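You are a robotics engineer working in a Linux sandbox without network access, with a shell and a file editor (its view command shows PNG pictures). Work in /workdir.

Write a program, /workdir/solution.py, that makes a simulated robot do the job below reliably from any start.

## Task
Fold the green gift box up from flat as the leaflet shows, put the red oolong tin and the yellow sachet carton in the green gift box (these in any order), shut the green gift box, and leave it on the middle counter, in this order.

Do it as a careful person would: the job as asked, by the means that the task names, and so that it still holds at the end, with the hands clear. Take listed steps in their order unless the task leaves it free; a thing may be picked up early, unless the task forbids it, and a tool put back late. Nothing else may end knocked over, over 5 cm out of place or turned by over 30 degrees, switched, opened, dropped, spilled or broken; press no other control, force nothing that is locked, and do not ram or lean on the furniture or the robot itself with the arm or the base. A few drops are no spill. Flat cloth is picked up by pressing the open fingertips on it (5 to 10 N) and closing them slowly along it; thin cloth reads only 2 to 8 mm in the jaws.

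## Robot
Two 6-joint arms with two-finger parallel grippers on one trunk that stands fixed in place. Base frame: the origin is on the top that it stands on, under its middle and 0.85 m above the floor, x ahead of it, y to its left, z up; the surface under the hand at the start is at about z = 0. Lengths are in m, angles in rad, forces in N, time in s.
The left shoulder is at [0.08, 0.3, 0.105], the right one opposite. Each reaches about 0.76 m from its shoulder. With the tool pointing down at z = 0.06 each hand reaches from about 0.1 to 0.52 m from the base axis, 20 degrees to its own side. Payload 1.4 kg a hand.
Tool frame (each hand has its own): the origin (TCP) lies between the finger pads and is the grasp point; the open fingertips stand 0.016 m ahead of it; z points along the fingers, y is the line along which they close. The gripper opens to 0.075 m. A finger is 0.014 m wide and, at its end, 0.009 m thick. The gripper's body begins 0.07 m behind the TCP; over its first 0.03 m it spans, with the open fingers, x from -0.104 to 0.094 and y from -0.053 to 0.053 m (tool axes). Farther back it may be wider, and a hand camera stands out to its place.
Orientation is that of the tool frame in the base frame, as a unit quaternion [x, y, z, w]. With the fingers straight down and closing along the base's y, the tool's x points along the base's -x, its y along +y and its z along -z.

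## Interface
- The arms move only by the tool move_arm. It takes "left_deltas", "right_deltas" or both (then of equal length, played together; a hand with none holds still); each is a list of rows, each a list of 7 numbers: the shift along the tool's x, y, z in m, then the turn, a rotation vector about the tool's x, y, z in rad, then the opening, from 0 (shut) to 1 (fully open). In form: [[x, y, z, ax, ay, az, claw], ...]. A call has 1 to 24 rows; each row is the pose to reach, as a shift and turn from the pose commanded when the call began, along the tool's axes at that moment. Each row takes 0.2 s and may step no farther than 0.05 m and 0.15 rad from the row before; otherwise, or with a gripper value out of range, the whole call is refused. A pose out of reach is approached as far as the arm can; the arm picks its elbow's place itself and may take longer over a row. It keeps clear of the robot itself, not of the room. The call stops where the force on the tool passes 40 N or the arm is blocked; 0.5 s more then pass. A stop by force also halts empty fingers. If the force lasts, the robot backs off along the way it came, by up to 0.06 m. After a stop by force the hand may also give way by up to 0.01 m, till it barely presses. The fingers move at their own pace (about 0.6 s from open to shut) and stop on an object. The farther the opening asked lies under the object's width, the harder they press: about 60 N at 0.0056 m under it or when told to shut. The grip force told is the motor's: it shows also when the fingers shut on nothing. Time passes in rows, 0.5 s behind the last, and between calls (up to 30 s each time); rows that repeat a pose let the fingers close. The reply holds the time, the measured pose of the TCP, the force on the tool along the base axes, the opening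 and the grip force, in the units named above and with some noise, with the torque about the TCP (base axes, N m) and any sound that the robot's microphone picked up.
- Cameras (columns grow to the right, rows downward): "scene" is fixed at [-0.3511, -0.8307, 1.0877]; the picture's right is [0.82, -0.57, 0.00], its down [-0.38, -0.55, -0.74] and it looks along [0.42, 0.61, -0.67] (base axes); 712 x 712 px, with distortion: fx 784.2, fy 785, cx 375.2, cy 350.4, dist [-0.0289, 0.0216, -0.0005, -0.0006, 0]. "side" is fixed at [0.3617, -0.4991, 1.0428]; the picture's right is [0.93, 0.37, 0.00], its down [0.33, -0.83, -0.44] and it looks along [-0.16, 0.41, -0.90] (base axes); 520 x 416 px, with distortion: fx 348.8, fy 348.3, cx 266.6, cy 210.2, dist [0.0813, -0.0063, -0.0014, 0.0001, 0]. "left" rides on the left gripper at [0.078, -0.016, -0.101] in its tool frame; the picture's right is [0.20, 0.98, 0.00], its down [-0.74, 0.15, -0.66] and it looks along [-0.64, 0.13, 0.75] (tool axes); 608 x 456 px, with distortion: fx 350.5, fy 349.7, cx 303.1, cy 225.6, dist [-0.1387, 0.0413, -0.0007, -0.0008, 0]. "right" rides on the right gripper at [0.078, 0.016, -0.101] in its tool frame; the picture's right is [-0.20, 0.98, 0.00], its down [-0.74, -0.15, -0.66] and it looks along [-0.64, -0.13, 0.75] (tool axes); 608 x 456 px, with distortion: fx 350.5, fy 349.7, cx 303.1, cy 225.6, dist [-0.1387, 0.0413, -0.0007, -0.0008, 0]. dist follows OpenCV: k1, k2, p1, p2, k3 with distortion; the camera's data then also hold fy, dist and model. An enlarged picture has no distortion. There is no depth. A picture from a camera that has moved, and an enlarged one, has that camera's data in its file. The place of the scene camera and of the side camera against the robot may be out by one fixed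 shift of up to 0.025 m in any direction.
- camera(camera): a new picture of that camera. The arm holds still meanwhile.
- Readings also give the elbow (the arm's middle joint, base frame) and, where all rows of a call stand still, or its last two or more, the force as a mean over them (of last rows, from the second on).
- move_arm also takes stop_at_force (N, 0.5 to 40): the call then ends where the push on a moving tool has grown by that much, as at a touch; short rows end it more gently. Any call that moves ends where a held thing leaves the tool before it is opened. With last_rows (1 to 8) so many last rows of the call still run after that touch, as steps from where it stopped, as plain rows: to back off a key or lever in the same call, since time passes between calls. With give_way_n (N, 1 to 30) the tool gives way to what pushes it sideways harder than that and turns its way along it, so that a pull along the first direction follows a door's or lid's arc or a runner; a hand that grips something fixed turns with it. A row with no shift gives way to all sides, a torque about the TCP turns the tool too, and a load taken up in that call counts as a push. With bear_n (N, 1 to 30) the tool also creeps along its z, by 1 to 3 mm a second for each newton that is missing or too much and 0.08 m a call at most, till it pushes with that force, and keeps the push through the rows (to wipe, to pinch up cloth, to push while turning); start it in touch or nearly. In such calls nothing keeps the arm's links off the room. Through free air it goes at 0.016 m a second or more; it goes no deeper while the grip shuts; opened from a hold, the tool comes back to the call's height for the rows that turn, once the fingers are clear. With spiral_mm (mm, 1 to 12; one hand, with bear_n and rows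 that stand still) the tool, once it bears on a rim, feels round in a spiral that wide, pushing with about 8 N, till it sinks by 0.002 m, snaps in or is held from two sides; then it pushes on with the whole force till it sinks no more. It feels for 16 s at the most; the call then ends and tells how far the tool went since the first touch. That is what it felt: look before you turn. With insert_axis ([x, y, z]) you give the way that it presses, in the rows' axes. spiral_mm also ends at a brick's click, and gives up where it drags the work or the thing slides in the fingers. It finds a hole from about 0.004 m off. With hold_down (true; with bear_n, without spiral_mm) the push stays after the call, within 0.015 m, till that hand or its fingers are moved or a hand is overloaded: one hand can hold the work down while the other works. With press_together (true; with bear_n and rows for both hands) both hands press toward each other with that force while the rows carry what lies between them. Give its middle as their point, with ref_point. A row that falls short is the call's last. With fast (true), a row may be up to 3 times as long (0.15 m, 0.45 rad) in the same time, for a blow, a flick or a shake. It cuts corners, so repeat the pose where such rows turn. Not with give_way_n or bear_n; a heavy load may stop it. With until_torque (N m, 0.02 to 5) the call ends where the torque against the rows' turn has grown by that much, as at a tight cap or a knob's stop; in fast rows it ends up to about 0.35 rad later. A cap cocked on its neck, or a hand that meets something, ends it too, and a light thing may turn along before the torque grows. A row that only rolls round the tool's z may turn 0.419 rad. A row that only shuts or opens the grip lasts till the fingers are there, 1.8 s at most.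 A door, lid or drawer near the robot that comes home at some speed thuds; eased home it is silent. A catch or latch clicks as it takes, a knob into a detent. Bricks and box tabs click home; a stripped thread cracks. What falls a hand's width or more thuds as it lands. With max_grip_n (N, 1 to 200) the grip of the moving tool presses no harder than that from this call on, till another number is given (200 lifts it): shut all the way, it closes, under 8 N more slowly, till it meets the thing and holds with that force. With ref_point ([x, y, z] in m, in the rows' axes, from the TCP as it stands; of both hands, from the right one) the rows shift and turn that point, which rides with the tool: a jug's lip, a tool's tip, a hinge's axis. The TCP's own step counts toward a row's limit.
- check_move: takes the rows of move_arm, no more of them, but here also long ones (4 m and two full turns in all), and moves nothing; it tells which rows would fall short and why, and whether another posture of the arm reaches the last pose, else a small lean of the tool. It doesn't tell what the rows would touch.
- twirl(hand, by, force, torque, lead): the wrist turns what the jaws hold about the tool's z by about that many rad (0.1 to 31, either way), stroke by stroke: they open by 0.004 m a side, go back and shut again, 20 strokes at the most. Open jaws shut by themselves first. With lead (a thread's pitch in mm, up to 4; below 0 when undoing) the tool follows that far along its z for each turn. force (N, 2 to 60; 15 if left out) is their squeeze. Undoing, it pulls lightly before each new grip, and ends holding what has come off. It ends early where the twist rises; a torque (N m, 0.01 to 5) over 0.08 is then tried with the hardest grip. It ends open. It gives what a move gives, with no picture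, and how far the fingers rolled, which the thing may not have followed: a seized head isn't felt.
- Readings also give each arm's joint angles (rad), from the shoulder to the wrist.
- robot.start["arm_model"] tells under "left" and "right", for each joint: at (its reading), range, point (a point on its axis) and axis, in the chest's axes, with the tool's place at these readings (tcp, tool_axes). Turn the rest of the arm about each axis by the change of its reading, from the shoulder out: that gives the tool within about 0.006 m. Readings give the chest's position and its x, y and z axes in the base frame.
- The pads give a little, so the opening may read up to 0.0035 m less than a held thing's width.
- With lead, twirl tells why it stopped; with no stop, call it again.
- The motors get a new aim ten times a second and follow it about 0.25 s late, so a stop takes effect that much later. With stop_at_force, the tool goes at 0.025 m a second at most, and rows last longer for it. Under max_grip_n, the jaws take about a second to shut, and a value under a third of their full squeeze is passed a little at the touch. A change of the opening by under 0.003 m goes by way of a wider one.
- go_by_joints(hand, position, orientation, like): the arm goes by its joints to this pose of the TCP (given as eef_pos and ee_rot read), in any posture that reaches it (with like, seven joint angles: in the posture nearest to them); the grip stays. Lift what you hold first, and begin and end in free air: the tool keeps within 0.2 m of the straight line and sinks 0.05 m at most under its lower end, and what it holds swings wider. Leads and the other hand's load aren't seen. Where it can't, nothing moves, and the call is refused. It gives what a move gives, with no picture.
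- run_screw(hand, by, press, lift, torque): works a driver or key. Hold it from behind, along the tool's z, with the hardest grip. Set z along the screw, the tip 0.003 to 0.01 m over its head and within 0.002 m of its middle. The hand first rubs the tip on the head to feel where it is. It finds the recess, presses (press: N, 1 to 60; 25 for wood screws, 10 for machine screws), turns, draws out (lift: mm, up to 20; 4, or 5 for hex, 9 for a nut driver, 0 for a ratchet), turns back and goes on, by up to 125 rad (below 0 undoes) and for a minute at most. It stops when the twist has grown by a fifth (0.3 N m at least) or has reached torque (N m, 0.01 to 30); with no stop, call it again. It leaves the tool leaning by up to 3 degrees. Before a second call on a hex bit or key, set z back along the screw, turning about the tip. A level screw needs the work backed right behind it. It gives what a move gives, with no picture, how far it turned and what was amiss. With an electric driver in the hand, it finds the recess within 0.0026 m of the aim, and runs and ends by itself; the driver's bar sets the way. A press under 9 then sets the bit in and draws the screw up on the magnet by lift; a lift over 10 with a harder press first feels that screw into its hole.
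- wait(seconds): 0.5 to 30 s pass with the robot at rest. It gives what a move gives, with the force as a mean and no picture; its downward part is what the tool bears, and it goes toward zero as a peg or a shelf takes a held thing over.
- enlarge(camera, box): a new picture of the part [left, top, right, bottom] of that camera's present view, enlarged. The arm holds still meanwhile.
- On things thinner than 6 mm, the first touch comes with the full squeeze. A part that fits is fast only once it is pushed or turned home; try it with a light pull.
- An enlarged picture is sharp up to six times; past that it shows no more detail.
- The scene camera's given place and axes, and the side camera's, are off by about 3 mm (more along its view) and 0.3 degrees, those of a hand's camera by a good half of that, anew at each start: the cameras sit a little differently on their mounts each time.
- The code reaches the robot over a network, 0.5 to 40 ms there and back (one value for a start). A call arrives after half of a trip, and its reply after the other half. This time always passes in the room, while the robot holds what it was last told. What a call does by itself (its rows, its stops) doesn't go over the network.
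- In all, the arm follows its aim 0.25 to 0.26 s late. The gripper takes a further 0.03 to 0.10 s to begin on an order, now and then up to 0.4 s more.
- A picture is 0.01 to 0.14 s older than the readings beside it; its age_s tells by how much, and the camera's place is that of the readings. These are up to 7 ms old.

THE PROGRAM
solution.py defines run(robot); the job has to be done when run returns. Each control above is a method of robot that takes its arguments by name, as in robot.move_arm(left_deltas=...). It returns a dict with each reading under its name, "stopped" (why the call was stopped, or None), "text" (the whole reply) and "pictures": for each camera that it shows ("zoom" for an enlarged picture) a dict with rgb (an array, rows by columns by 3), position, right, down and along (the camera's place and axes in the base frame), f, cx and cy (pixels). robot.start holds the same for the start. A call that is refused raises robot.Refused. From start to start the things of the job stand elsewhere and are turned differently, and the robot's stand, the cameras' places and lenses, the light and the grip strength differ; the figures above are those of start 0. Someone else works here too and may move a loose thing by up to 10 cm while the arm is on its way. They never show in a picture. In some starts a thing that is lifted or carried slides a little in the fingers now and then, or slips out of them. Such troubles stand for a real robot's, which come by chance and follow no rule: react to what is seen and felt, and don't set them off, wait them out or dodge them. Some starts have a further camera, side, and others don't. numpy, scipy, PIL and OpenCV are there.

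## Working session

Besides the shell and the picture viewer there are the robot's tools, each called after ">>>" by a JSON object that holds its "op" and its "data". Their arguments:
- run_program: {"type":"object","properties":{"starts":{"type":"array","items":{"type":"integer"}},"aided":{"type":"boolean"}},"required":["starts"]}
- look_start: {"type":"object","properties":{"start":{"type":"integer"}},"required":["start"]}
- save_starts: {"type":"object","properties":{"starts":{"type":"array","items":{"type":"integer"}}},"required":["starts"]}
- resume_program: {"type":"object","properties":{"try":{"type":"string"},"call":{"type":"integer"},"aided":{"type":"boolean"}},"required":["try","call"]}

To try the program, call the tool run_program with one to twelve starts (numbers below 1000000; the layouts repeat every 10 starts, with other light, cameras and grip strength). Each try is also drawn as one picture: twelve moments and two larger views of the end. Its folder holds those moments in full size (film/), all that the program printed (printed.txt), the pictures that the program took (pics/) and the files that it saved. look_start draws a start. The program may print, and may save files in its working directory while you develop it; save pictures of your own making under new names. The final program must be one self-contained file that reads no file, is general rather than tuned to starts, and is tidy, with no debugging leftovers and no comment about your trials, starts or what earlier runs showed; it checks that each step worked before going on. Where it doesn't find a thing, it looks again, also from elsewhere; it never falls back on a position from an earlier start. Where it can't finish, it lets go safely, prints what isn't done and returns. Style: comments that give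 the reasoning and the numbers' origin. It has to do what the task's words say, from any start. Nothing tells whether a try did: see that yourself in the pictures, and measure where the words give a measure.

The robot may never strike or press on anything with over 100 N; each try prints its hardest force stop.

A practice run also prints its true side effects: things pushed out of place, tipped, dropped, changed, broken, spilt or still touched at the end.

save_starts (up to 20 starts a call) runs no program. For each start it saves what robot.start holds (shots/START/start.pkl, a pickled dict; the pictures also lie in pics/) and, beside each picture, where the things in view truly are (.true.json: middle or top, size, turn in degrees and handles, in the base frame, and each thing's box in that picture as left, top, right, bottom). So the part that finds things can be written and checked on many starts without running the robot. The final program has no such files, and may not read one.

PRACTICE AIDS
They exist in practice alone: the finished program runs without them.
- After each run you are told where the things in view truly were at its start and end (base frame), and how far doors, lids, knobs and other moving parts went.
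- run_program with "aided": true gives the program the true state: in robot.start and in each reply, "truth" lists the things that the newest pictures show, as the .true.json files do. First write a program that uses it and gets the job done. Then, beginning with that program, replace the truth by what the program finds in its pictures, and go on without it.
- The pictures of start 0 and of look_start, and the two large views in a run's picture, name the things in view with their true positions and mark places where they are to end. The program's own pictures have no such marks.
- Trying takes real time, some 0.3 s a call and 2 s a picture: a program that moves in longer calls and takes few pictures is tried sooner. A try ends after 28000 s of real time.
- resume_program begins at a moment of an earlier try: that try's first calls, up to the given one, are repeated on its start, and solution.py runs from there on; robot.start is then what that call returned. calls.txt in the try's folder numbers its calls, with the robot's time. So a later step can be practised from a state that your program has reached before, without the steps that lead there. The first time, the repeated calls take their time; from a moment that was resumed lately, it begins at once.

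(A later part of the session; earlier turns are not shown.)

```bash
cd /workdir; cat src/d_motion.py
```

```text
# ---------------------------------------------------------------------------------- moving

OPEN = 75.    # the jaws' full opening
HELD = grid((-30, 0, 30), (-11, 11), [13.])    # balls of 17 mm that stand for an item in the jaws
# The controller keeps hand and wrist off the robot itself by more than their own size.
SHY = np.r_[[7] * IN_FINGERS, [0] * 20, 9, 9, 15, 0, 0, 0, 0, -7]
SURE = {'robot': 8, 'other arm': 8, 'other hand': 4, 'counter': 8}    # these need that much less room than the card
LEVER = np.array([300, 350, 300, 240, 170, 80.])                      # about how far the hand goes per rad of each joint


def way(T=None, opening=None, force=None):
    """A waypoint: tool pose, jaw opening and the force to exert. What is left out stays as it is."""
    return T, opening, None if force is None else np.asarray(force, float)


def as_way(point):
    return point if isinstance(point, tuple) else way(point)


def from_rod(points, a, b):
    share = np.clip(dot(points - a, b - a) / dot(b - a, b - a), 0, 1)
    return length(points - a - share[..., None] * (b - a))


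def columns(points):
    """Rows of x, y, z and 1 in single precision: the quickest layout for many points."""
    return np.float32([*points.reshape(-1, 3).T, np.ones(points.size // 3)])


def from_balls(points, others, radii):
    flat_, least = columns(points), np.inf
    squares = np.sum(flat_[:3] ** 2, 0) + 1
    for row, radius in zip(np.float32(np.c_[-2 * others, np.sum(others ** 2, 1)]), np.float32(radii)):
        least = np.minimum(least, np.sqrt(squares + row @ flat_) - radius)
    return least.reshape(points.shape[:-1])


class Arm:
    """What one arm was last told."""

    def __init__(self, reading, joints):
        self.sent = reading    # its command, in the robot's own terms
        self.meant, self.opening, self.force = reading, OPEN, NIL    # and what that stands for
        self.joints, self.trend = joints, np.zeros(6)
        self.adrift = False    # after a stop its command is known only roughly
        self.load = None       # the item in its jaws


class Motion:
    """Moves the fingertips in true coordinates, and takes pictures."""

    def __init__(self, robot):
        self.robot, self.reply, self.world, self.clicked = robot, robot.start, World(), False
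        self.arms = {hand: Arm(self.reading(hand), self.joints(hand)) for hand in HANDS}
        pictures = robot.start['pictures']
        self.mounts = {hand: inv(self.reading(hand)) @ given_pose(pictures[hand]) for hand in HANDS}
        self.wary = 0    # further room kept from the robot itself, after the controller has objected to a way
        self.tints = collections.defaultdict(list)
        self.wide = {source: self.develop(picture, source) for source, picture in pictures.items()}
        self.fixed = [source for source in ('scene', 'side') if source in pictures]

    def call(self, tool, **arguments):
        try:
            reply = getattr(self.robot, tool)(**arguments)
        except self.robot.Refused as refusal:
            raise Trouble(f'{tool} was refused: {refusal}')
        if 'left_eef_pos' in reply:
            self.reply = reply
        self.clicked |= 'heard: click' in reply['text']
        return reply

    def wait(self, seconds):
        self.call('wait', seconds=seconds)

    def reading(self, hand):
        return pose(np.array(self.reply[hand + '_eef_pos']) * 1e3, Rotation.from_quat(self.reply[hand + '_ee_rot']).as_matrix())

    def joints(self, hand):
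        return inverse(hand, self.reading(hand))[0]

    def width(self, hand):
        return self.reply[hand + '_gripper_width'] * 1e3

    def tool(self, hand):
        """Where the tool truly is. Joints that trail by more than their slack bear a load, and bend under it."""
        q, calibration = self.joints(hand), self.world.calibration(hand)
        trail = inverse(hand, self.arms[hand].sent)[0] - q
        load = np.sign(trail) * np.maximum(abs(trail) - SLACK, 0) / GIVE
        return true_tool(hand, calibration, q - flex(calibration) * load)

    def posture(self, hand, T):
        """True joint angles for a true tool pose, and their margin to the limits of the readings."""
        calibration = self.world.calibration(hand)
        q, margin = inverse(hand, inv(footing(hand, calibration)) @ T)
        read = q - offsets(hand, calibration, q)
        return q, min(margin + .05, np.min(read - LOW), np.min(HIGH - read))

    def bodies(self, hand, q, opening):
        """The arm's balls at each row of true joint angles: where they are, and where the controller takes them to be."""
        q, calibration = np.atleast_2d(q), self.world.calibration(hand)
        return (apply(footing(hand, calibration), balls(hand, q, opening)),
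                balls(hand, q - offsets(hand, calibration, q.mean(0)), opening))

    def body(self, hand, T=None):
        """The same for one arm as it stands, or as it would with its tool at T."""
        q = self.posture(hand, self.tool(hand) if T is None else T)[0]
        return [part[0] for part in self.bodies(hand, q, self.width(hand))]

    # Pictures.

    def develop(self, picture, source):
        self.tints[source].append(tint_of(picture['rgb']))
        post = np.c_[np.r_[np.linspace(*POST, 14), [20 * Z]], [22] * 14 + [50]]
        robot_balls = np.vstack([np.c_[self.body(hand)[0], RADII] for hand in HANDS] + [post])
        return View(picture, source, np.median(self.tints[source], 0), robot_balls, self.mounts.get(source))

    def view(self, source, points=None, margin=30):
        """A new picture, enlarged to these points and a margin round them if any are given."""
        if points is None:
            return self.develop(self.call('camera', camera=source)['pictures'][source], source)
        wide = self.wide[source]
        wide.pose = self.world.camera(wide, self.world.state)
        pixels = wide.pixels(points)
        low, high = pixels.min(0), pixels.max(0)
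        share = np.clip(np.max((high - low + 2 * margin / wide.scale(points.mean(0))) / wide.size), 1 / 6, 1)
        corner = np.clip((low + high - share * wide.size) / 2, 0, (1 - share) * wide.size)
        frame = [int(x) for x in (*corner, *corner + share * wide.size)]
        return self.develop(self.call('enlarge', camera=source, box=frame)['pictures']['zoom'], source)

    # Moves along given ways.

    def command(self, hand, T, force):
        """The pose to ask for: ahead of each joint by its slack, and by what it gives under the force."""
        arm, calibration = self.arms[hand], self.world.calibration(hand)
        q, margin = self.posture(hand, T)
        if margin < -.06:
            raise Trouble(f'a pose is beyond the reach of the {hand} arm')
        push = torques(hand, q, force)[1]
        q = q - offsets(hand, calibration, q)
        moves = abs(q - arm.joints) > .0015
        arm.trend = np.where(moves, np.sign(q - arm.joints), arm.trend / 2)
        arm.joints = np.where(moves, q, arm.joints)
        return forward(hand, np.clip(q + arm.trend * SLACK + (GIVE + flex(calibration)) * push, LOW + .02, HIGH - .02))

    def move(self, hand, *ways, **options):
        self.move_together({hand: ways}, **options)

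    def move_together(self, ways, step=8, twist=4.6, rest=0, **options):
        """Passes through waypoints, in rows of at most step mm and twist degrees, and rests for some rows."""
        rows = {hand: [] for hand in ways}
        for points in zip(*ways.values()):
            legs, count = {}, 1
            for hand, point in zip(ways, points):
                arm = self.arms[hand]
                start = arm.meant, arm.opening, arm.force
                legs[hand] = start, [old if new is None else new for old, new in zip(start, as_way(point))]
                arm.meant, arm.opening, arm.force = legs[hand][1]
                distance, angle = gap(start[0], arm.meant)
                # The arm is ten times softer sideways, so a change of force there is a long step.
                pressing = norm((arm.force - start[2]) * [1, 1, .2]) / 2
                count = max(count, int(np.ceil(max(distance / step, angle / twist, pressing) - 1e-6)))
            for share in np.arange(1, count + 1) / count:
                for hand, ((T0, w0, F0), (T1, w1, F1)) in legs.items():
                    rows[hand].append((self.command(hand, mix(T0, T1, share), F0 + share * (F1 - F0)), w0 + share * (w1 - w0)))
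        self.send({hand: part + part[-1:] * rest for hand, part in rows.items()}, options)

    def send(self, rows, options):
        """Plays rows of (command, opening), 24 to a call and within the limits of a row."""
        for _ in range(40):
            batch, origin, last = {hand: [] for hand in rows}, [], {hand: self.arms[hand].sent for hand in rows}
            for i, row in enumerate(zip(*rows.values())):
                count = int(max(np.max(np.divide(gap(last[hand], T), (49, 8.4))) for hand, (T, _) in zip(rows, row))) + 1
                for hand, (T, opening) in zip(rows, row):
                    batch[hand] += [(mix(last[hand], T, share), opening) for share in np.arange(1, count + 1) / count]
                    last[hand] = T
                origin += [i] * count
            deltas = {}
            for hand, part in batch.items():
                steps = [(inv(self.arms[hand].sent) @ T, opening) for T, opening in part[:24]]
                deltas[hand + '_deltas'] = [np.r_[T[:3, 3] / 1e3, np.radians(rotvec(T[:3, :3])), np.clip(opening / OPEN, 0, 1)].tolist()
                                            for T, opening in steps]
            reply = self.call('move_arm', **deltas, **options)
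            stop = reply['stopped'] or next((line for line in reply['text'].split('\n') if 'out of reach' in line), None)
            if stop is None:
                for hand, part in batch.items():
                    self.arms[hand].sent = part[:24][-1][0]
                if len(origin) <= 24:
                    return
                rows = {hand: part[24:] for hand, part in batch.items()}
                continue
            # A stop sets the commands of both hands to where they are.
            resting = {hand: (arm.sent, arm.opening) for hand, arm in self.arms.items()}
            for hand in HANDS if reply['stopped'] else rows:
                self.arms[hand].sent, self.arms[hand].adrift = self.reading(hand), True
            # Card that gives way between the jaws is taken for a thing that has left them: go on.
            if 'left the tool' not in stop or any(arm.load for arm in self.arms.values()):
                raise Trouble(stop)
            done = min(int(re.search(r'row (\d+)', stop).group(1)), len(origin)) - 1
            rows = {hand: batch[hand][done:] if hand in batch else [resting[hand]] * (len(origin) - done) for hand in HANDS}
        raise Trouble('a move was stopped again and again')

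    def feel(self, poses):
        """How much higher than these poses the fingertips meet a surface. 5 mm too deep is about 15 N."""
        self.move_together({hand: [up(3) @ T, up(-5) @ T] for hand, T in poses.items()}, step=3)
        return {hand: (apply(self.tool(hand), TIP) - apply(T, TIP))[2] + .03 * max(self.reply[hand + '_wrist_force'][2], 0)
                for hand, T in poses.items()}

    # Moves through free air.

    def gaps(self, hand, q, opening, other=None):
        """Gap from each ball of this arm, at each row of joint angles, to each obstacle. The other hand
        is where it stands, or at the pose given."""
        world, q, gaps = self.world, np.atleast_2d(q), {}
        poses, others = fold(world.angles, world.box), self.body(OTHER[hand], other)
        points, own = self.bodies(hand, q, opening)
        points, radii = points[:, :IN_HAND + 9], RADII[:IN_HAND + 9]
        gaps['other arm'] = from_balls(own[:, :IN_HAND + 9], others[1], RADII) - radii - 8
        if self.arms[hand].load:
            *_, knuckle, _, _, R = links(hand, q)
            held = apply(footing(hand, world.calibration(hand)), knuckle[:, None] + (HELD + HAND) @ np.swapaxes(R, 1, 2))
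            points, radii = np.concatenate([points, held], 1), np.r_[radii, [17] * len(HELD)]
        flat_, shape = columns(points), (3, *points.shape[:2])
        for name, outside in zip(NAMES, OUTSIDE):
            u, v, z = (np.float32(inv(poses[name])[:3]) @ flat_).reshape(shape)
            gaps[name] = np.sqrt(lookup(outside, u, v) ** 2 + np.maximum(abs(z - CARD / 2) - CARD / 2, 0) ** 2) - radii
        for name, T in world.items.items():
            local = (np.float32(inv(T)[:3]) @ flat_).reshape(shape)
            gaps[name] = norm(np.maximum(abs(local) - ITEMS[name][:, None, None] / 2, 0), axis=0) - radii
        gaps['counter'] = points[..., 2] - radii
        if world.leaflet:
            foot, right, left = world.leaflet
            before = (foot + LEAFLET_LEAN * points[..., 2] - points[..., 0]) * .91
            beside = np.maximum(right - points[..., 1], points[..., 1] - left) - 30
            gaps['leaflet'] = np.maximum(before, beside) - radii - 5
        gaps['other hand'] = from_balls(points, others[0][:IN_HAND], RADII[:IN_HAND]) - radii - 3
        near, foot = own[:, :IN_HAND + 3], FOOT[hand]
        gaps['robot'] = np.min([from_rod(near, foot - 100 * Z, foot - 31 * Z) - 62,
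                                from_rod(near, own[:, IN_HAND + 13, None], own[:, IN_HAND + 8, None]) - 45,
                                length(near - 26 * Z) - 50, from_rod(near, *POST) - 19,
                                length(near - [-17, foot[1], -2]) - 138], 0) - RADII[:IN_HAND + 3] - SHY
        return gaps

    def room(self, hand, q, opening):
        return np.min([part.min(1) for part in self.gaps(hand, q, opening).values()], 0)

    def ease(self, hand, T, opening, other=None, force=NIL):
        """What a working pose, and the command that presses from it, have to spare (up to 15 mm): from the robot,
        the leaflet and the joints' limits."""
        q, margin = self.posture(hand, T)
        gaps = self.gaps(hand, [q, q + GIVE * torques(hand, q, force)[1]], opening, other)
        return min(15, 80 * margin, *[gaps[name].min() for name in ('robot', 'other arm', 'other hand', 'leaflet') if name in gaps])

    def toll(self, hand, q, opening):
        """What a mm of way costs at each row of joint angles, and the least room there. The cost rises steeply
        under 22 mm: a light touch would shift the card."""
        room = np.array([part.min(1) + SURE.get(name, 0) - self.wary * (name in ('robot', 'other arm'))
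                         for name, part in self.gaps(hand, q, opening).items()])
        lack = np.maximum(22 - room, 0)
        return 1 + np.sum((lack / 4) ** 2 + (lack / 9) ** 6, 0), room.min(0)

    def survey(self, hand, starts, ends, opening, stride):
        """For legs that are straight in joint space: their costs, and postures along them with the room there."""
        lengths = norm((ends - starts) * LEVER, axis=1)
        counts = (lengths / stride).astype(int) + 1
        q = np.vstack([a + np.outer(np.arange(n) + .5, b - a) / n for a, b, n in zip(starts, ends, counts)])
        toll, room = np.hstack([self.toll(hand, part, opening) for part in np.array_split(q, len(q) // 800 + 1)])
        cuts = np.cumsum(counts)[:-1]
        return 10 + lengths * np.add.reduceat(toll, np.r_[0, cuts]) / counts, np.split(q, cuts), np.split(room, cuts)

    def vias(self, hand, corners, opening, chance, spread):
        """Postures with room at which a way may bend: back from its ends, and scattered round it."""
        stand, poses = footing(hand, self.world.calibration(hand)), []
        for q in corners[[0, -1]]:
            T = stand @ forward(hand, q)
            poses += [T @ up(-chance.uniform(20, 90)), up(chance.uniform(20, 70)) @ T]
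        marks = np.r_[0, np.cumsum(norm(np.diff(corners, axis=0) * LEVER, axis=1))]
        line = np.array([np.interp(np.linspace(0, marks[-1], 12), marks, column) for column in corners.T]).T
        groups = [[self.posture(hand, T)[0]] for T in poses]
        for q in np.repeat(line, [3] + [2] * 10 + [3], 0):    # of each group, the nearest with room is taken
            T, reach = stand @ forward(hand, q), spread * chance.uniform(.3, 1)
            groups.append([self.posture(hand, pose(reach * chance.normal(size=3)) @ T)[0] for _ in range(3)]
                          + list(q + chance.normal(size=(9, 6)) * reach / LEVER))
        q = np.clip(np.vstack(groups), LOW + .1, HIGH - .1)
        tolls = np.split(self.toll(hand, q, opening)[0], np.cumsum([len(group) for group in groups])[:-1])
        q = np.split(q, np.cumsum([len(group) for group in groups])[:-1])
        return [group[np.argmin(toll)] for group, toll in zip(q, tolls) if toll.min() < 60]

    def route(self, hand, q0, q1, opening):
        """A way with room, as legs of postures and the room at them. It begins straight, and is bent at
        scattered postures for as long as that is needed: all legs between them are surveyed roughly, and
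        those of the cheapest chain closely."""
        chance, corners = np.random.default_rng(len(self.tints['scene'])), np.array([q0, q1])
        ends = self.toll(hand, corners, opening)[1]
        for spread, enough in ((70, 19), (40, 15), (110, 12), (30, 10), (150, 8), (50, 6), (90, 4), (25, 0), (25, -5)):
            _, postures, rooms = self.survey(hand, corners[:-1], corners[1:], opening, 7)
            gone = 7 * np.arange(sum(map(len, rooms)))    # near its ends a way cannot have much more room than these
            needed = np.minimum(min(enough, 0) - 1 + np.minimum(ends[0] + gone / 6, ends[1] + gone[::-1] / 6), enough)
            if ends[1] < -15:
                break
            if np.all(np.concatenate(rooms) >= needed):
                return [(np.r_[q, [end]], room) for q, end, room in zip(postures, corners[1:], rooms)]
            nodes = np.array([q0, q1, *corners[1:-1], *self.vias(hand, corners, opening, chance, spread)])
            a, b = np.triu_indices(len(nodes), 1)
            costs, close = np.zeros((len(nodes),) * 2), np.zeros((len(nodes),) * 2, bool)
            costs[a, b] = self.survey(hand, nodes[a], nodes[b], opening, 50)[0]
            while True:
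                before, chain = dijkstra(costs, False, 1, return_predecessors=True)[1], [0]
                while chain[-1] != 1:
                    chain.append(before[chain[-1]])
                a, b = np.sort([chain[:-1], chain[1:]], 0)
                if close[a, b].all():
                    break
                costs[a, b], close[a, b] = self.survey(hand, nodes[a], nodes[b], opening, 9)[0], True
            corners = nodes[chain]
        raise Blocked(f'there is no free way for the {hand} hand')

    def travel(self, hand, T, opening=None):
        """Takes a hand through free air to a pose."""
        arm = self.arms[hand]
        for self.wary in (0, 12, 24):
            try:
                self.take_route(hand, T, arm.opening if opening is None else opening)
                break
            except Trouble as trouble:
                if 'would meet' not in str(trouble) or self.wary == 24:
                    raise
        if arm.adrift:    # an absolute command puts the record right again
            self.call('go_by_joints', hand=hand, position=(arm.sent[:3, 3] / 1e3).tolist(),
                      orientation=Rotation.from_matrix(arm.sent[:3, :3]).as_quat().tolist(), like=self.reply[hand + '_joint angles'])
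            arm.adrift = False

    def take_route(self, hand, T, opening):
        """The soft wrist trails in fast rows, so where there is little room they shrink from 35 mm to 10."""
        arm = self.arms[hand]
        arm.meant, arm.force = self.tool(hand), NIL
        stand, q = footing(hand, self.world.calibration(hand)), self.posture(hand, arm.meant)[0]
        kept = [arm.meant] * int(1 + max(arm.opening - opening, 0) // 25)    # rows for the jaws to narrow
        for postures, rooms in self.route(hand, q, self.posture(hand, T)[0], self.width(hand) if arm.load else opening):
            poses = [stand @ forward(hand, q) for q in postures]
            for this, following, room in zip(poses, poses[1:], rooms):
                if np.max(np.divide(gap(kept[-1], following), (34, 6.5))) > np.clip(room / 30, .3, 1):
                    kept.append(this)
            kept.append(poses[-1])
        self.move(hand, *[way(P, opening) for P in kept[1:-1] + [T]], step=35, twist=6.6)
```

```bash
cd /workdir; sed -n 1,260p src/c_vision.py
```

```text
# ---------------------------------------------------------------------------------- seeing

ITEMS = {'tin': np.array([88., 52, 17]), 'carton': np.array([94., 55, 17])}    # measured from pictures
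LEAFLET_LEAN = .445    # it leans back by 24 degrees
CELL = 3               # pixels to a cell of the coarse maps

# Where each part lies in the estimated state: the box (shift, tilt, yaw), its creases, the fixed
# cameras (shift, turn) and the arms' calibrations.
SLOT = {'box': slice(0, 6), 'creases': slice(6, 22), 'scene': slice(22, 28), 'side': slice(28, 34),
        'left': slice(34, 55), 'right': slice(55, 76)}
STATE = 76

GOOD_FIT, POOR_FIT = .7, .55    # share of the expected edges that is found when the model is right, and wrong
ENOUGH = 8                      # edge points, 24 mm of edge, that prove or disprove a crease's angle
# found and lead: the edge points found, and by how many they outnumber the others. shown and missed:
# for each crease, how many of the points that move with it were found, and not.
Fit = collections.namedtuple('Fit', 'agreement found lead shown missed state covariance')


def tint_of(rgb):
    """The camera's colour cast, from the pale surfaces that fill most of a picture."""
    pixels = rgb[::4, ::4].reshape(-1, 3) + 1.
    bright, dull = pixels.max(1), pixels.min(1)
    pale = pixels[(bright < 245) & (dull > 50) & (dull > .7 * bright)]
    return np.median(pale / pale.mean(1, keepdims=True), 0) if len(pale) > 200 else np.ones(3)


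def given_pose(picture):
    axes = Rotation.from_matrix(np.c_[picture['right'], picture['down'], picture['along']]).as_matrix()
    return pose(np.array(picture['position']) * 1e3, axes)


class View:
    """One picture, freed of distortion and colour cast, with maps of the colours that matter."""

    def __init__(self, picture, source, tint, robot_balls, mount=None):
        self.source, self.mount = source, mount
        self.focal = np.array([picture['f'], picture.get('fy', picture['f'])])
        self.centre = np.array([picture['cx'], picture['cy']])
        self.given = given_pose(picture)
        self.joints = None if mount is None else inverse(source, self.given @ inv(mount))[0]
        self.size = np.array(picture['rgb'].shape[1::-1])
        lens = np.array([[self.focal[0], 0, self.centre[0]], [0, self.focal[1], self.centre[1]], [0, 0, 1]])
        maps = cv2.initUndistortRectifyMap(lens, np.array(picture.get('dist', [0] * 5), float), None, lens,
                                           tuple(map(int, self.size)), cv2.CV_32FC1)
        self.rgb = cv2.remap(np.ascontiguousarray(picture['rgb']), *maps, cv2.INTER_LINEAR, borderMode=cv2.BORDER_REPLICATE)
        r, g, b = cv2.split(cv2.GaussianBlur(np.float32(self.rgb), (0, 0), .7) / np.float32(tint) + 4)
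        # Ratios of the channels hold in sun and shade alike; half-way up each ramp lies between
        # the thing's colour and the counter's grey or the cut edges' tan. The card's green over red
        # is about 0.4; it throws up to 0.25 on the counter under a raised panel.
        over_red, over_blue = np.log(g / r), np.log(g / b)
        self.chroma = g - r
        ramps = {'box': np.minimum(over_red, 2.2 * over_blue) - .12,
                 'tin': -over_red - 1.5 * np.maximum(over_blue, 0) - .05,
                 'carton': np.min([over_blue - over_red - .14, 4 * over_blue + 2.2 * over_red, .25 - 3 * over_red], 0)}
        self.colour = {thing: np.clip(ramp / .24, 0, 1) for thing, ramp in ramps.items()}
        self.robot_balls = robot_balls
        self.pose = self.given
        self.hidden = self.weight = None

    def pixels(self, points):
        local = apply(inv(self.pose), points)
        return local[..., :2] / np.maximum(local[..., 2:], 8) * self.focal + self.centre

    def rays(self, pixels):
        rays = np.c_[(pixels - self.centre) / self.focal, np.ones(len(pixels))] @ self.pose[:3, :3].T
        return rays / norm(rays, axis=1, keepdims=True)

    def sample(self, image, pixels, outside=0):
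        at_ = np.float32(pixels).reshape(-1, 2)
        at_ = np.pad(at_, ((0, -len(at_) % 256 + 256), (0, 0))).reshape(-1, 256, 2)
        values = cv2.remap(image, at_, None, cv2.INTER_LINEAR, borderValue=outside)
        return values.ravel()[:pixels.size // 2].reshape(pixels.shape[:-1])

    def shrunk(self, image):
        w, h = self.size // CELL
        return cv2.resize(image[:h * CELL, :w * CELL], (int(w), int(h)), interpolation=cv2.INTER_AREA)

    def mask_robot(self):
        self.hidden = np.zeros(self.size[::-1], np.float32)
        depth = apply(inv(self.pose), self.robot_balls[:, :3])[:, 2]
        for centre, z, r in zip(self.pixels(self.robot_balls[:, :3]), depth, self.robot_balls[:, 3]):
            if z > r + 15 and abs(centre).max() < 3000:
                slant = np.hypot(1, norm((centre - self.centre) / self.focal))
                cv2.circle(self.hidden, tuple(map(int, centre)), int((1.15 * r + 3) * self.focal[0] / z * slant), 1, -1)

    def solid(self, *things):
        """Where these things' colours fill more than a cut edge's width."""
        return cv2.morphologyEx(np.max([self.colour[thing] for thing in things], 0), cv2.MORPH_OPEN, np.ones((9, 9)))

    def scale(self, point):
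        """mm to a pixel at that point."""
        return max(norm(point - self.pose[:3, 3]), 150) / self.focal[0]

    def draw(self, shapes, canvas=None):
        """Yields the coarse silhouette of each set of convex polygons."""
        empty = np.zeros(self.size[::-1] // CELL, np.float32) if canvas is None else canvas
        for polygons in np.int32(np.clip(((self.pixels(shapes) + .5) / CELL - .5) * 4, -30000, 30000)):
            canvas = empty.copy()
            for polygon in polygons:
                cv2.fillConvexPoly(canvas, polygon, 1, shift=2)
            yield canvas

    def overlap(self, shapes, weight, canvas=None):
        """For each set of polygons, the weight that it covers, in mm2."""
        area = (CELL * self.scale(shapes[0].reshape(-1, 3).mean(0))) ** 2
        return area * np.array([drawn.ravel() @ weight.ravel() for drawn in self.draw(shapes, canvas)])

    def evidence(self, thing, doubt=0):
        """+1 where the picture has the thing's colour, -1 where it has not, 0 behind the robot."""
        colour = self.colour[thing]
        return self.shrunk(colour * (1 - doubt) - (1 - colour) * (1 - self.hidden))


def grid(*axes):
    return np.array(list(itertools.product(*axes)), float)


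def climb(merit, start, steps, reach=2):
    """Coarse-to-fine search on a grid round the best point so far."""
    best = np.array(start, float)
    for step in steps:
        options = best + grid(*[range(-reach, reach + 1)] * len(best)) * step
        best = options[np.argmax(merit(options))]
    return best


def flats(options, z=0):
    """Poses on the counter from rows of x, y and yaw."""
    T = np.tile(up(z), (len(options), 1, 1))
    T[:, :3, :3], T[:, :2, 3] = swivel(2, np.radians(options[:, 2])), options[:, :2]
    return T


class World:
    """What is known of the box, the items, the leaflet, the cameras and the arms: a Kalman filter."""

    def __init__(self):
        self.state = np.r_[np.zeros(34), ARM_GUESS, ARM_GUESS]
        fixed = [14] * 3 + [.35] * 3    # as the task states for the fixed cameras
        self.covariance = np.diag(np.r_[np.ones(22), fixed, fixed, ARM_SPREAD, ARM_SPREAD] ** 2)
        self.items = {}        # name: pose of its middle, for those on the counter
        self.leaflet = None    # x of its foot, and the y of its two ends
        self.locked = {}       # crease: angle, for those that a finished side wall holds
        self.agreement = 0.

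    @property
    def box(self):
        x = self.state
        return pose(x[:3], spin([x[3], x[4], 0]) @ turn(Z, x[5]))

    @property
    def angles(self):
        return dict(zip(CREASES, self.state[SLOT['creases']]))

    def calibration(self, hand):
        return self.state[SLOT[hand]]

    def spread(self, crease):
        i = 6 + CREASES.index(crease)
        return self.covariance[i, i] ** .5

    def expect(self, box=None, angles=()):
        if box is not None:
            self.state[:6] = [*box[:2, 3], 0, 0, 0, bearing(box[:3, 0])]
        for name, angle in dict(angles).items():
            self.state[6 + CREASES.index(name)] = angle

    def forget(self, box_spread, crease_spreads):
        """The box may have moved: start it afresh, level on the counter, and keep the calibration."""
        self.state[2:5] = 0
        self.covariance[:22], self.covariance[:, :22] = 0, 0
        self.covariance[:22, :22] = np.diag(np.r_[box_spread, crease_spreads] ** 2.)

    def camera(self, view, state, wobble=np.zeros(6)):
        """True pose of a view's camera; wobble is what the calibration leaves unexplained in it."""
        part = state[SLOT[view.source]]
        if view.mount is None:
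            return pose(view.given[:3, 3] + part[:3] + wobble[:3], spin(part[3:] + wobble[3:]) @ view.given[:3, :3])
        tool = true_tool(view.source, part, view.joints)
        return pose(wobble[:3]) @ about(tool[:3, 3], wobble[3:]) @ tool @ view.mount @ pose(
            view.mount[:3, :3].T @ part[15:18], spin(part[18:]))

    def prepare(self, view, wobble=np.zeros(6)):
        view.pose = self.camera(view, self.state, wobble)
        view.mask_robot()
        view.hidden = np.maximum(view.hidden, view.solid('tin', 'carton'))
        doubt = np.zeros_like(view.hidden)
        if self.leaflet is not None:    # its pictures are green too
            foot, right, left = self.leaflet
            sheet = [[foot + LEAFLET_LEAN * z, y, z] for z, ys in ((0, (right, left)), (265, (left, right)))
                     for y in np.linspace(*ys, 8)]
            cv2.fillConvexPoly(doubt, np.int32(np.clip(view.pixels(sheet), -9000, 9000)), .6)
        view.weight = view.evidence('box', doubt)

    # Coarse searches by silhouette: they bring the model within reach of the fit to edges.

    def place(self, views, steps, start=None):
        """Shifts and turns the box on the counter to where its silhouette fits best."""
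        local = outlines(fold(self.angles))[0]
        start = self.state[[0, 1, 5]] if start is None else start

        def merit(options):
            shapes = carry(flats(options)[:, None, None], local)
            return sum(view.overlap(shapes, view.weight) for view in views) - 3 * norm(options - start, axis=1)

        best = climb(merit, start, steps)
        self.state[[0, 1, 5]] = best
        return merit(best[None])[0]

    def aim(self, view):
        """The wobble that turns a hand camera's picture onto the box, before that arm is calibrated."""
        shapes, placed = outlines(fold(self.angles, self.box)), view.pose
        pivot = true_tool(view.source, self.calibration(view.source), view.joints)[:3, 3]

        def merit(options):
            turned = [apply(about(placed[:3, 3], -placed[:3, :3] @ option), shapes[0]) for option in options]
            return view.overlap(np.array(turned), view.weight) - 10 * norm(options, axis=1)

        vector = placed[:3, :3] @ climb(merit, NIL, (4, 1.5))
        return np.r_[apply(about(placed[:3, 3], vector), pivot) - pivot, vector]

    def scan(self, views, ranges, expected):
        """Tries one crease, or two together, through their ranges: the faces must lie on green, and
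        the cut edges, which show a panel even in front of another one, must not."""
        creases, step = list(ranges), 2 if len(ranges) == 1 else 6
        options = grid(*[expected[name] + step * np.arange((low - expected[name]) // step, (high - expected[name]) / step + 1)
                         for name, (low, high) in ranges.items()])
        moving = HANGS_ON[:, [CREASES.index(name) for name in creases]].any(1)
        still = [name for name, moves in zip(NAMES, moving) if not moves]
        poses = fold({**self.angles, **dict(zip(creases, options.T))}, self.box)
        shapes = outlines(poses, [name for name in NAMES if name not in still])
        rim = np.flatnonzero(moving[RIM_PANEL])[::len(creases) ** 2]
        frames = stacked(poses)[:, RIM_PANEL[rim]]
        points, outward = carry(frames, RIM_POINT[rim]), swing(frames, RIM_OUT[rim])
        merit = -100 * np.minimum(((options - [expected[name] for name in creases]) / 20) ** 2, 2).sum(1)
        for view in views:
            rest = next(view.draw(outlines(poses, still)))
            merit += view.overlap(shapes, view.weight, rest)
            rays = points - view.pose[:3, 3]
            far = norm(rays, axis=2)
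            rays /= far[..., None]
            pixels = view.pixels(points)
            green = view.sample(view.colour['box'], pixels, .5)
            gain = np.maximum(-np.sum(rays * outward, 2), 0) * view.sample(rest, pixels / CELL)
            gain *= (1 - green) * (1 - view.sample(view.hidden, pixels)) - green
            counts = np.nonzero(gain)
            gain[counts] *= cast(poses, view.pose[:3, 3], rays[counts], still)[0] > far[counts] - 2
            merit += 2 * CARD * RIM_STEP * len(creases) ** 2 * gain.sum(1)
        self.expect(angles=zip(creases, options[np.argmax(merit)]))

    # The fine fit.

    @staticmethod
    def edges(view, poses):
        """Where this view should show a green face bordering on something else: along cut edges, and along
        creases that stand against the background. Gives panel numbers, points and normals in the picture."""
        eye, frames = view.pose[:3, 3], stacked(poses)
        eyes = np.einsum('nji,nj->ni', frames[:, :3, :3], eye - frames[:, :3, 3])
        upper = RIM_POINT + np.outer(np.sign(eyes[RIM_PANEL, 2] - CARD / 2) * CARD / 2, Z)
```

```bash
cd /workdir; sed -n 260,490p src/c_vision.py
```

```text
        upper = RIM_POINT + np.outer(np.sign(eyes[RIM_PANEL, 2] - CARD / 2) * CARD / 2, Z)
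        flank = np.cross(FOLD_AXIS, eyes[FOLD_PARENT] - FOLD_POINT)
        flank /= norm(flank, axis=1, keepdims=True)
        panels, twins = np.r_[RIM_PANEL, FOLD_PARENT, FOLD_PARENT], np.r_[RIM_PANEL, FOLD_PANEL, FOLD_PANEL]
        local = np.r_[upper, FOLD_POINT + flank * CARD / 2, FOLD_POINT - flank * CARD / 2]
        points = carry(frames[panels], local)
        pixels = view.pixels(points)
        along = view.pixels(points + swing(frames[panels], np.r_[np.cross(RIM_OUT, Z), FOLD_AXIS, FOLD_AXIS])) - pixels
        outward = view.pixels(points + swing(frames[panels], np.r_[RIM_OUT, flank, -flank])) - pixels
        normal = np.c_[-along[:, 1], along[:, 0]] / (norm(along, axis=1, keepdims=True) + 1e-9)
        normal *= np.sign(np.sum(normal * outward, 1))[:, None]
        keep = np.flatnonzero((pixels > 6).all(1) & (pixels < view.size - 7).all(1) & (norm(along, axis=1) > .15)
                              & (view.sample(view.hidden, pixels + 5 * normal) < .5))
        cut = panels[keep] == twins[keep]
        inward = np.where(cut, 2.5, 2.5 + CARD / view.scale(frames[0, :3, 3]))[:, None]
        probes = np.r_[pixels[keep] - inward * normal[keep], pixels[keep] + 2 * normal[keep]]
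        _, who, face = (part.reshape(2, -1) for part in cast(poses, eye, view.rays(probes)))
        own = (who[0] == panels[keep]) | (who[0] == twins[keep])
        keep = keep[own & face[0] & np.where(cut, ~face[1], who[1] < 0)]
        return panels[keep], local[keep], normal[keep]

    @staticmethod
    def seek(view, pixels, normal, reach):
        """How far along each normal the green ends (pixels), and whether it does so within reach."""
        steps = np.arange(-np.ceil(reach) - 4, np.ceil(reach) + 4.1, .5)
        line = pixels[:, None] + steps[:, None] * normal[:, None]
        green, chroma = view.sample(view.colour['box'], line), view.sample(view.chroma, line)
        ends = (green[:, 3:-13] > .5) & (np.minimum(green[:, 10:-6], green[:, 13:-3]) < .5)
        strength = np.sqrt(np.maximum(chroma[:, 6:-10] - chroma[:, 10:-6], 0)) * ends * (1 - .5 * abs(steps[8:-8]) / (reach + 1))
        rows, best = np.arange(len(line)), np.argmax(strength, 1)
        near = best[:, None] + np.arange(4, 12)
        slope = np.maximum(chroma[rows[:, None], near] - chroma[rows[:, None], near + 1], 0) ** 2 + 1e-9
        return np.sum(slope * (steps[near] + .25), 1) / slope.sum(1), strength[rows, best] > 0

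    def fit(self, views, prior, reaches=(7, 4.5, 3, 2, 2), wobbles=None):
        """Fits the whole state to the edges in these views, starting from the present state."""
        size = STATE + 6 * len(views)
        loose = [[.2] * 3 + [.01] * 3 if view.mount is None else [.7] * 3 + [.25] * 3 for view in views]
        known = np.diag(np.r_[np.zeros(STATE), np.ravel(loose) ** -2.])
        known[:STATE, :STATE] = np.linalg.inv(self.covariance)
        prior = np.r_[prior, np.zeros(size - STATE)]
        x = np.r_[self.state, np.zeros(size - STATE) if wobbles is None else np.ravel(wobbles)]
        own = [np.arange(STATE + 6 * i, STATE + 6 * i + 6) for i in range(len(views))]
        motions = [self.camera_motion(view, x, columns) for view, columns in zip(views, own)]
        for round_, reach in enumerate(reaches):
            self.state = x[:STATE]
            poses = fold(self.angles, self.box)
            for view, columns in zip(views, own):
                view.pose = self.camera(view, x, x[columns])
            if round_ % 2 == 0:
                edges = [self.edges(view, poses) for view in views]
            parts = [self.residuals(view, poses, *edge, motion, reach) for view, edge, motion in zip(views, edges, motions)]
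            error, slopes, found = map(np.concatenate, zip(*parts))
            change = np.zeros(size)
            for _ in range(4):    # Cauchy weights; an edge point counts as good to about 1 mm
                weight = found / (1 + ((error + slopes @ change) / max(.6, reach / 4)) ** 2)
                information = known + (slopes.T * weight) @ slopes
                change = np.linalg.solve(information, known @ (prior - x) - (slopes.T * weight) @ error)
            x = x + change
        self.state, self.covariance = x[:STATE], np.linalg.inv(information)[:STATE, :STATE]
        found &= abs(error + slopes @ change) < 1
        moving = np.minimum((slopes[:, SLOT['creases']] / .4) ** 2, 1)    # in full from 23 mm off the crease
        self.agreement = found.sum() / (len(found) + 10)
        return Fit(self.agreement, found.sum(), found.sum() - (~found).sum(), found @ moving, ~found @ moving,
                   self.state, self.covariance)

    def camera_motion(self, view, x, columns):
        """How each entry of the state shifts and turns a view's camera: 6 x entries, in mm and degrees."""
        motion, base = np.zeros((6, len(x))), self.camera(view, x, x[columns])
        for i in np.r_[np.arange(STATE)[SLOT[view.source]], columns]:
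            nudged = x + .1 * (np.arange(len(x)) == i)
            moved = self.camera(view, nudged, nudged[columns])
            motion[:, i] = np.r_[moved[:3, 3] - base[:3, 3], rotvec(moved[:3, :3] @ base[:3, :3].T)] / .1
        return motion

    def residuals(self, view, poses, panels, local, normal, motion, reach):
        """Distances (mm) from the model's edges to those seen, their slopes over the state, and which were seen."""
        points = carry(stacked(poses)[panels], local)
        shift, found = self.seek(view, view.pixels(points), normal, reach / view.scale(self.state[:3]) + .5)
        seen = apply(inv(view.pose), points)
        across = np.c_[normal, -np.sum(normal * seen[:, :2], 1) / seen[:, 2]] @ view.pose[:3, :3].T

        def rigid(pivot):
            return np.c_[across, np.radians(np.cross(points - pivot, across))]

        slopes = -rigid(view.pose[:3, 3]) @ motion
        slopes[:, :6] = rigid(self.state[:3])
        moment = rigid(NIL)[:, 3:]
        for i, name in enumerate(CREASES):
            point, axis = apply(poses[name], HINGE[name][0]), poses[name][:3, :3] @ HINGE[name][1]
            slopes[:, 6 + i] = HANGS_ON[panels, i] * (moment @ axis + np.radians(across @ np.cross(point, axis)))
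        return -shift * seen[:, 2] / view.focal[0], slopes, found

    def update(self, views, ranges, anew=False):
        """Fits the box to new views. The creases named are searched through their ranges; if the edges then
        agree badly, so is the box's place (anew: widely), and then any crease whose panel is not where expected."""
        self.expect(angles=self.locked)
        for view in views:
            self.prepare(view)
        expected, start, covariance = self.angles, self.state.copy(), self.covariance

        def attempt(ranges, steps=(), begin=start):
            loose = [name for name in CREASES if name in ranges and name not in self.locked]
            self.state, self.covariance = np.r_[begin[:22], start[22:]], covariance.copy()
            for view in views:
                view.pose = self.camera(view, self.state)
            self.place(views, steps)
            for name in loose:
                chain = {'back': 'lid', 'lid': 'tuck', 'outerL': 'topL', 'outerR': 'topR'}.get(name)
                if chain in loose:
                    self.scan(views, {name: ranges[name], chain: ranges[chain]}, expected)
                self.scan(views, {name: ranges[name]}, expected)
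            self.forget([10, 10, .4, .5, .5, 4], [1 if name in self.locked else 10 if name in loose else 3 for name in CREASES])
            fit = self.fit(views, self.state.copy())
            for i, name in enumerate(CREASES):    # a crease keeps the angle expected unless the edges show another
                if fit.shown[i] < max(fit.missed[i], ENOUGH):
                    self.state[6 + i], self.covariance[6 + i, 6 + i] = expected[name], 100
            return fit

        best = attempt(ranges)
        if best.agreement < GOOD_FIT:
            other = attempt(ranges, [[45, 45, 15]] * anew + [[14, 14, 6], [5, 5, 2]])
            best = other if other.agreement > best.agreement + .04 else best
        for _ in range(3):
            astray = {name: (max(min(expected[name] - 45, -10), -25), max(expected[name] + 45, 95))
                      for name, shown, missed in zip(CREASES, best.shown, best.missed)
                      if name not in self.locked and missed > max(2 * shown, ENOUGH)}
            other = attempt({**ranges, **astray}, begin=best.state) if astray.items() - ranges.items() else best
            if other.lead < best.lead + 2 * ENOUGH:
                break
            best, ranges = other, {**ranges, **astray}
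        self.agreement, self.state, self.covariance = best.agreement, best.state, best.covariance
        if self.agreement < GOOD_FIT:    # a poor fit must not spoil the calibration
            self.state[22:], self.covariance[22:, 22:] = start[22:], covariance[22:, 22:]
            self.covariance[:22, 22:], self.covariance[22:, :22] = 0, 0

    def green_beyond(self, views, angles):
        """Of the silhouette that the box would lose with these other angles: the mm2 that are green, and plain."""
        areas = np.zeros(2)
        for view in views:
            self.prepare(view)
            this, other = (next(view.draw(outlines(fold({**self.angles, **change}, self.box)))) for change in ({}, angles))
            weight = view.weight * this * (1 - cv2.dilate(other, np.ones((3, 3)))) * (CELL * view.scale(self.state[:3])) ** 2
            areas += np.maximum(weight, 0).sum(), np.maximum(-weight, 0).sum()
        return areas

    def find_blank(self, views):
        """Searches the counter in front of the robot for the flat blank."""
        for view in views:
            self.prepare(view)
        local = outlines(fold({}))[0]
        options = grid(range(0, 321, 40), range(-200, 281, 40), range(-180, 180, 20))
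        shapes = carry(flats(options)[:, None, None], local)
        merit = sum(view.overlap(shapes, view.weight) for view in views)
        steps = [[12, 12, 6], [4, 4, 2]]
        self.place(views, steps, max(options[np.argsort(-merit)[:4]], key=lambda start: self.place(views, steps, start)))
        self.forget([50, 50, .05, .03, .03, 20], np.full(16, .2))
        self.fit(views, self.state.copy(), (20, 12, 7, 4, 3, 2, 2))

    def calibrate(self, view):
        """Takes in a hand camera's picture of the blank while that lies still."""
        state, covariance = self.state.copy(), self.covariance
        self.prepare(view)
        wobble = self.aim(view)
        self.prepare(view, wobble)
        fit = self.fit([view], state, (12, 8, 5, 3, 2, 2), [wobble])
        if fit.agreement < GOOD_FIT or fit.found < 50:
            self.state, self.covariance = state, covariance
            return False
        return True

    def beyond_blank(self, view):
        """A light copy of a view that holds only where it is green, and where not, apart from blank and robot."""
        self.prepare(view)
        blank = cv2.dilate(next(view.draw(outlines(fold(self.angles, self.box)))), np.ones((5, 5)))
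        known, green = 1 - np.maximum(view.shrunk(view.hidden), blank), view.shrunk(view.colour['box'])
        light = copy.copy(view)
        light.colour, light.chroma, light.hidden = [known * green, known * (1 - green)], None, None
        return light

    def find_leaflet(self, views):
        """The leaning plane on which the green pictures seen from several places coincide."""
        spots, best = grid(range(-400, 601, 6), range(15, 230, 6)), (0, None)
        for view in views:
            view.pose = self.camera(view, self.state)
        for foot in range(280, 560, 4):
            points = np.c_[foot + LEAFLET_LEAN * spots[:, 1], spots]
            green, plain = np.array([[view.sample(part, (view.pixels(points) - 1) / CELL) for part in view.colour]
                                     for view in views]).sum(0)
            votes = green * (green - 1 - plain) / (green + plain + 1)
            if np.maximum(votes, 0).sum() > best[0]:
                ys = spots[(votes > .3), 0]
                best = np.maximum(votes, 0).sum(), (foot, *np.percentile(ys, [1, 99]) + [-40, 40]) if len(ys) > 20 else None
        self.leaflet = best[1]

    def find_item(self, views, name, near=None, height=0):
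        """Pose of the tin or the carton on the counter (or, near a point, that much above it), or None."""
        half = ITEMS[name] / 2
        corners = grid((-1, 1), (-1, 1), (-1, 1)) * half
        faces = corners[[[1, 3, 7, 5], [0, 1, 3, 2], [4, 5, 7, 6], [0, 1, 5, 4], [2, 3, 7, 6]]]
        weights, blobs = [], []
        for view in views:
            view.pose = self.camera(view, self.state)
            view.mask_robot()
            weights.append(view.evidence(name))
            weights[-1] *= np.where(weights[-1] < 0, .4, 1)    # print and glare break up its colour
            spots = cv2.morphologyEx(np.uint8(weights[-1] > .3), cv2.MORPH_OPEN, np.ones((2, 2)))
            _, _, stats, middles = cv2.connectedComponentsWithStats(spots)
            for area, ray in zip(stats[1:, 4], view.rays(middles[1:] * CELL + 1)):
                point = view.pose[:3, 3] + ray * (height + 12 - view.pose[2, 3]) / min(ray[2], -.01)
                within = -50 < point[0] < 550 and abs(point[1]) < 620 if near is None else norm((point - near)[:2]) < 60
                if within:
                    blobs.append((area * (CELL * view.scale(point)) ** 2, *point[:2]))
        if not blobs or max(blobs)[0] < 150:
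            return None

        def merit(options):
            shapes = carry(flats(options, height + half[2])[:, None, None], faces)
            return sum(view.overlap(shapes, weight) for view, weight in zip(views, weights))

        options = grid(range(-30, 31, 10), range(-30, 31, 10), range(0, 180, 20)) + [*max(blobs)[1:], 0]
        best = climb(merit, options[np.argmax(merit(options))], [[4, 4, 6], [1.5, 1.5, 2]])
        return flats(best[None], height + half[2])[0] if merit(best[None])[0] > 600 else None
```

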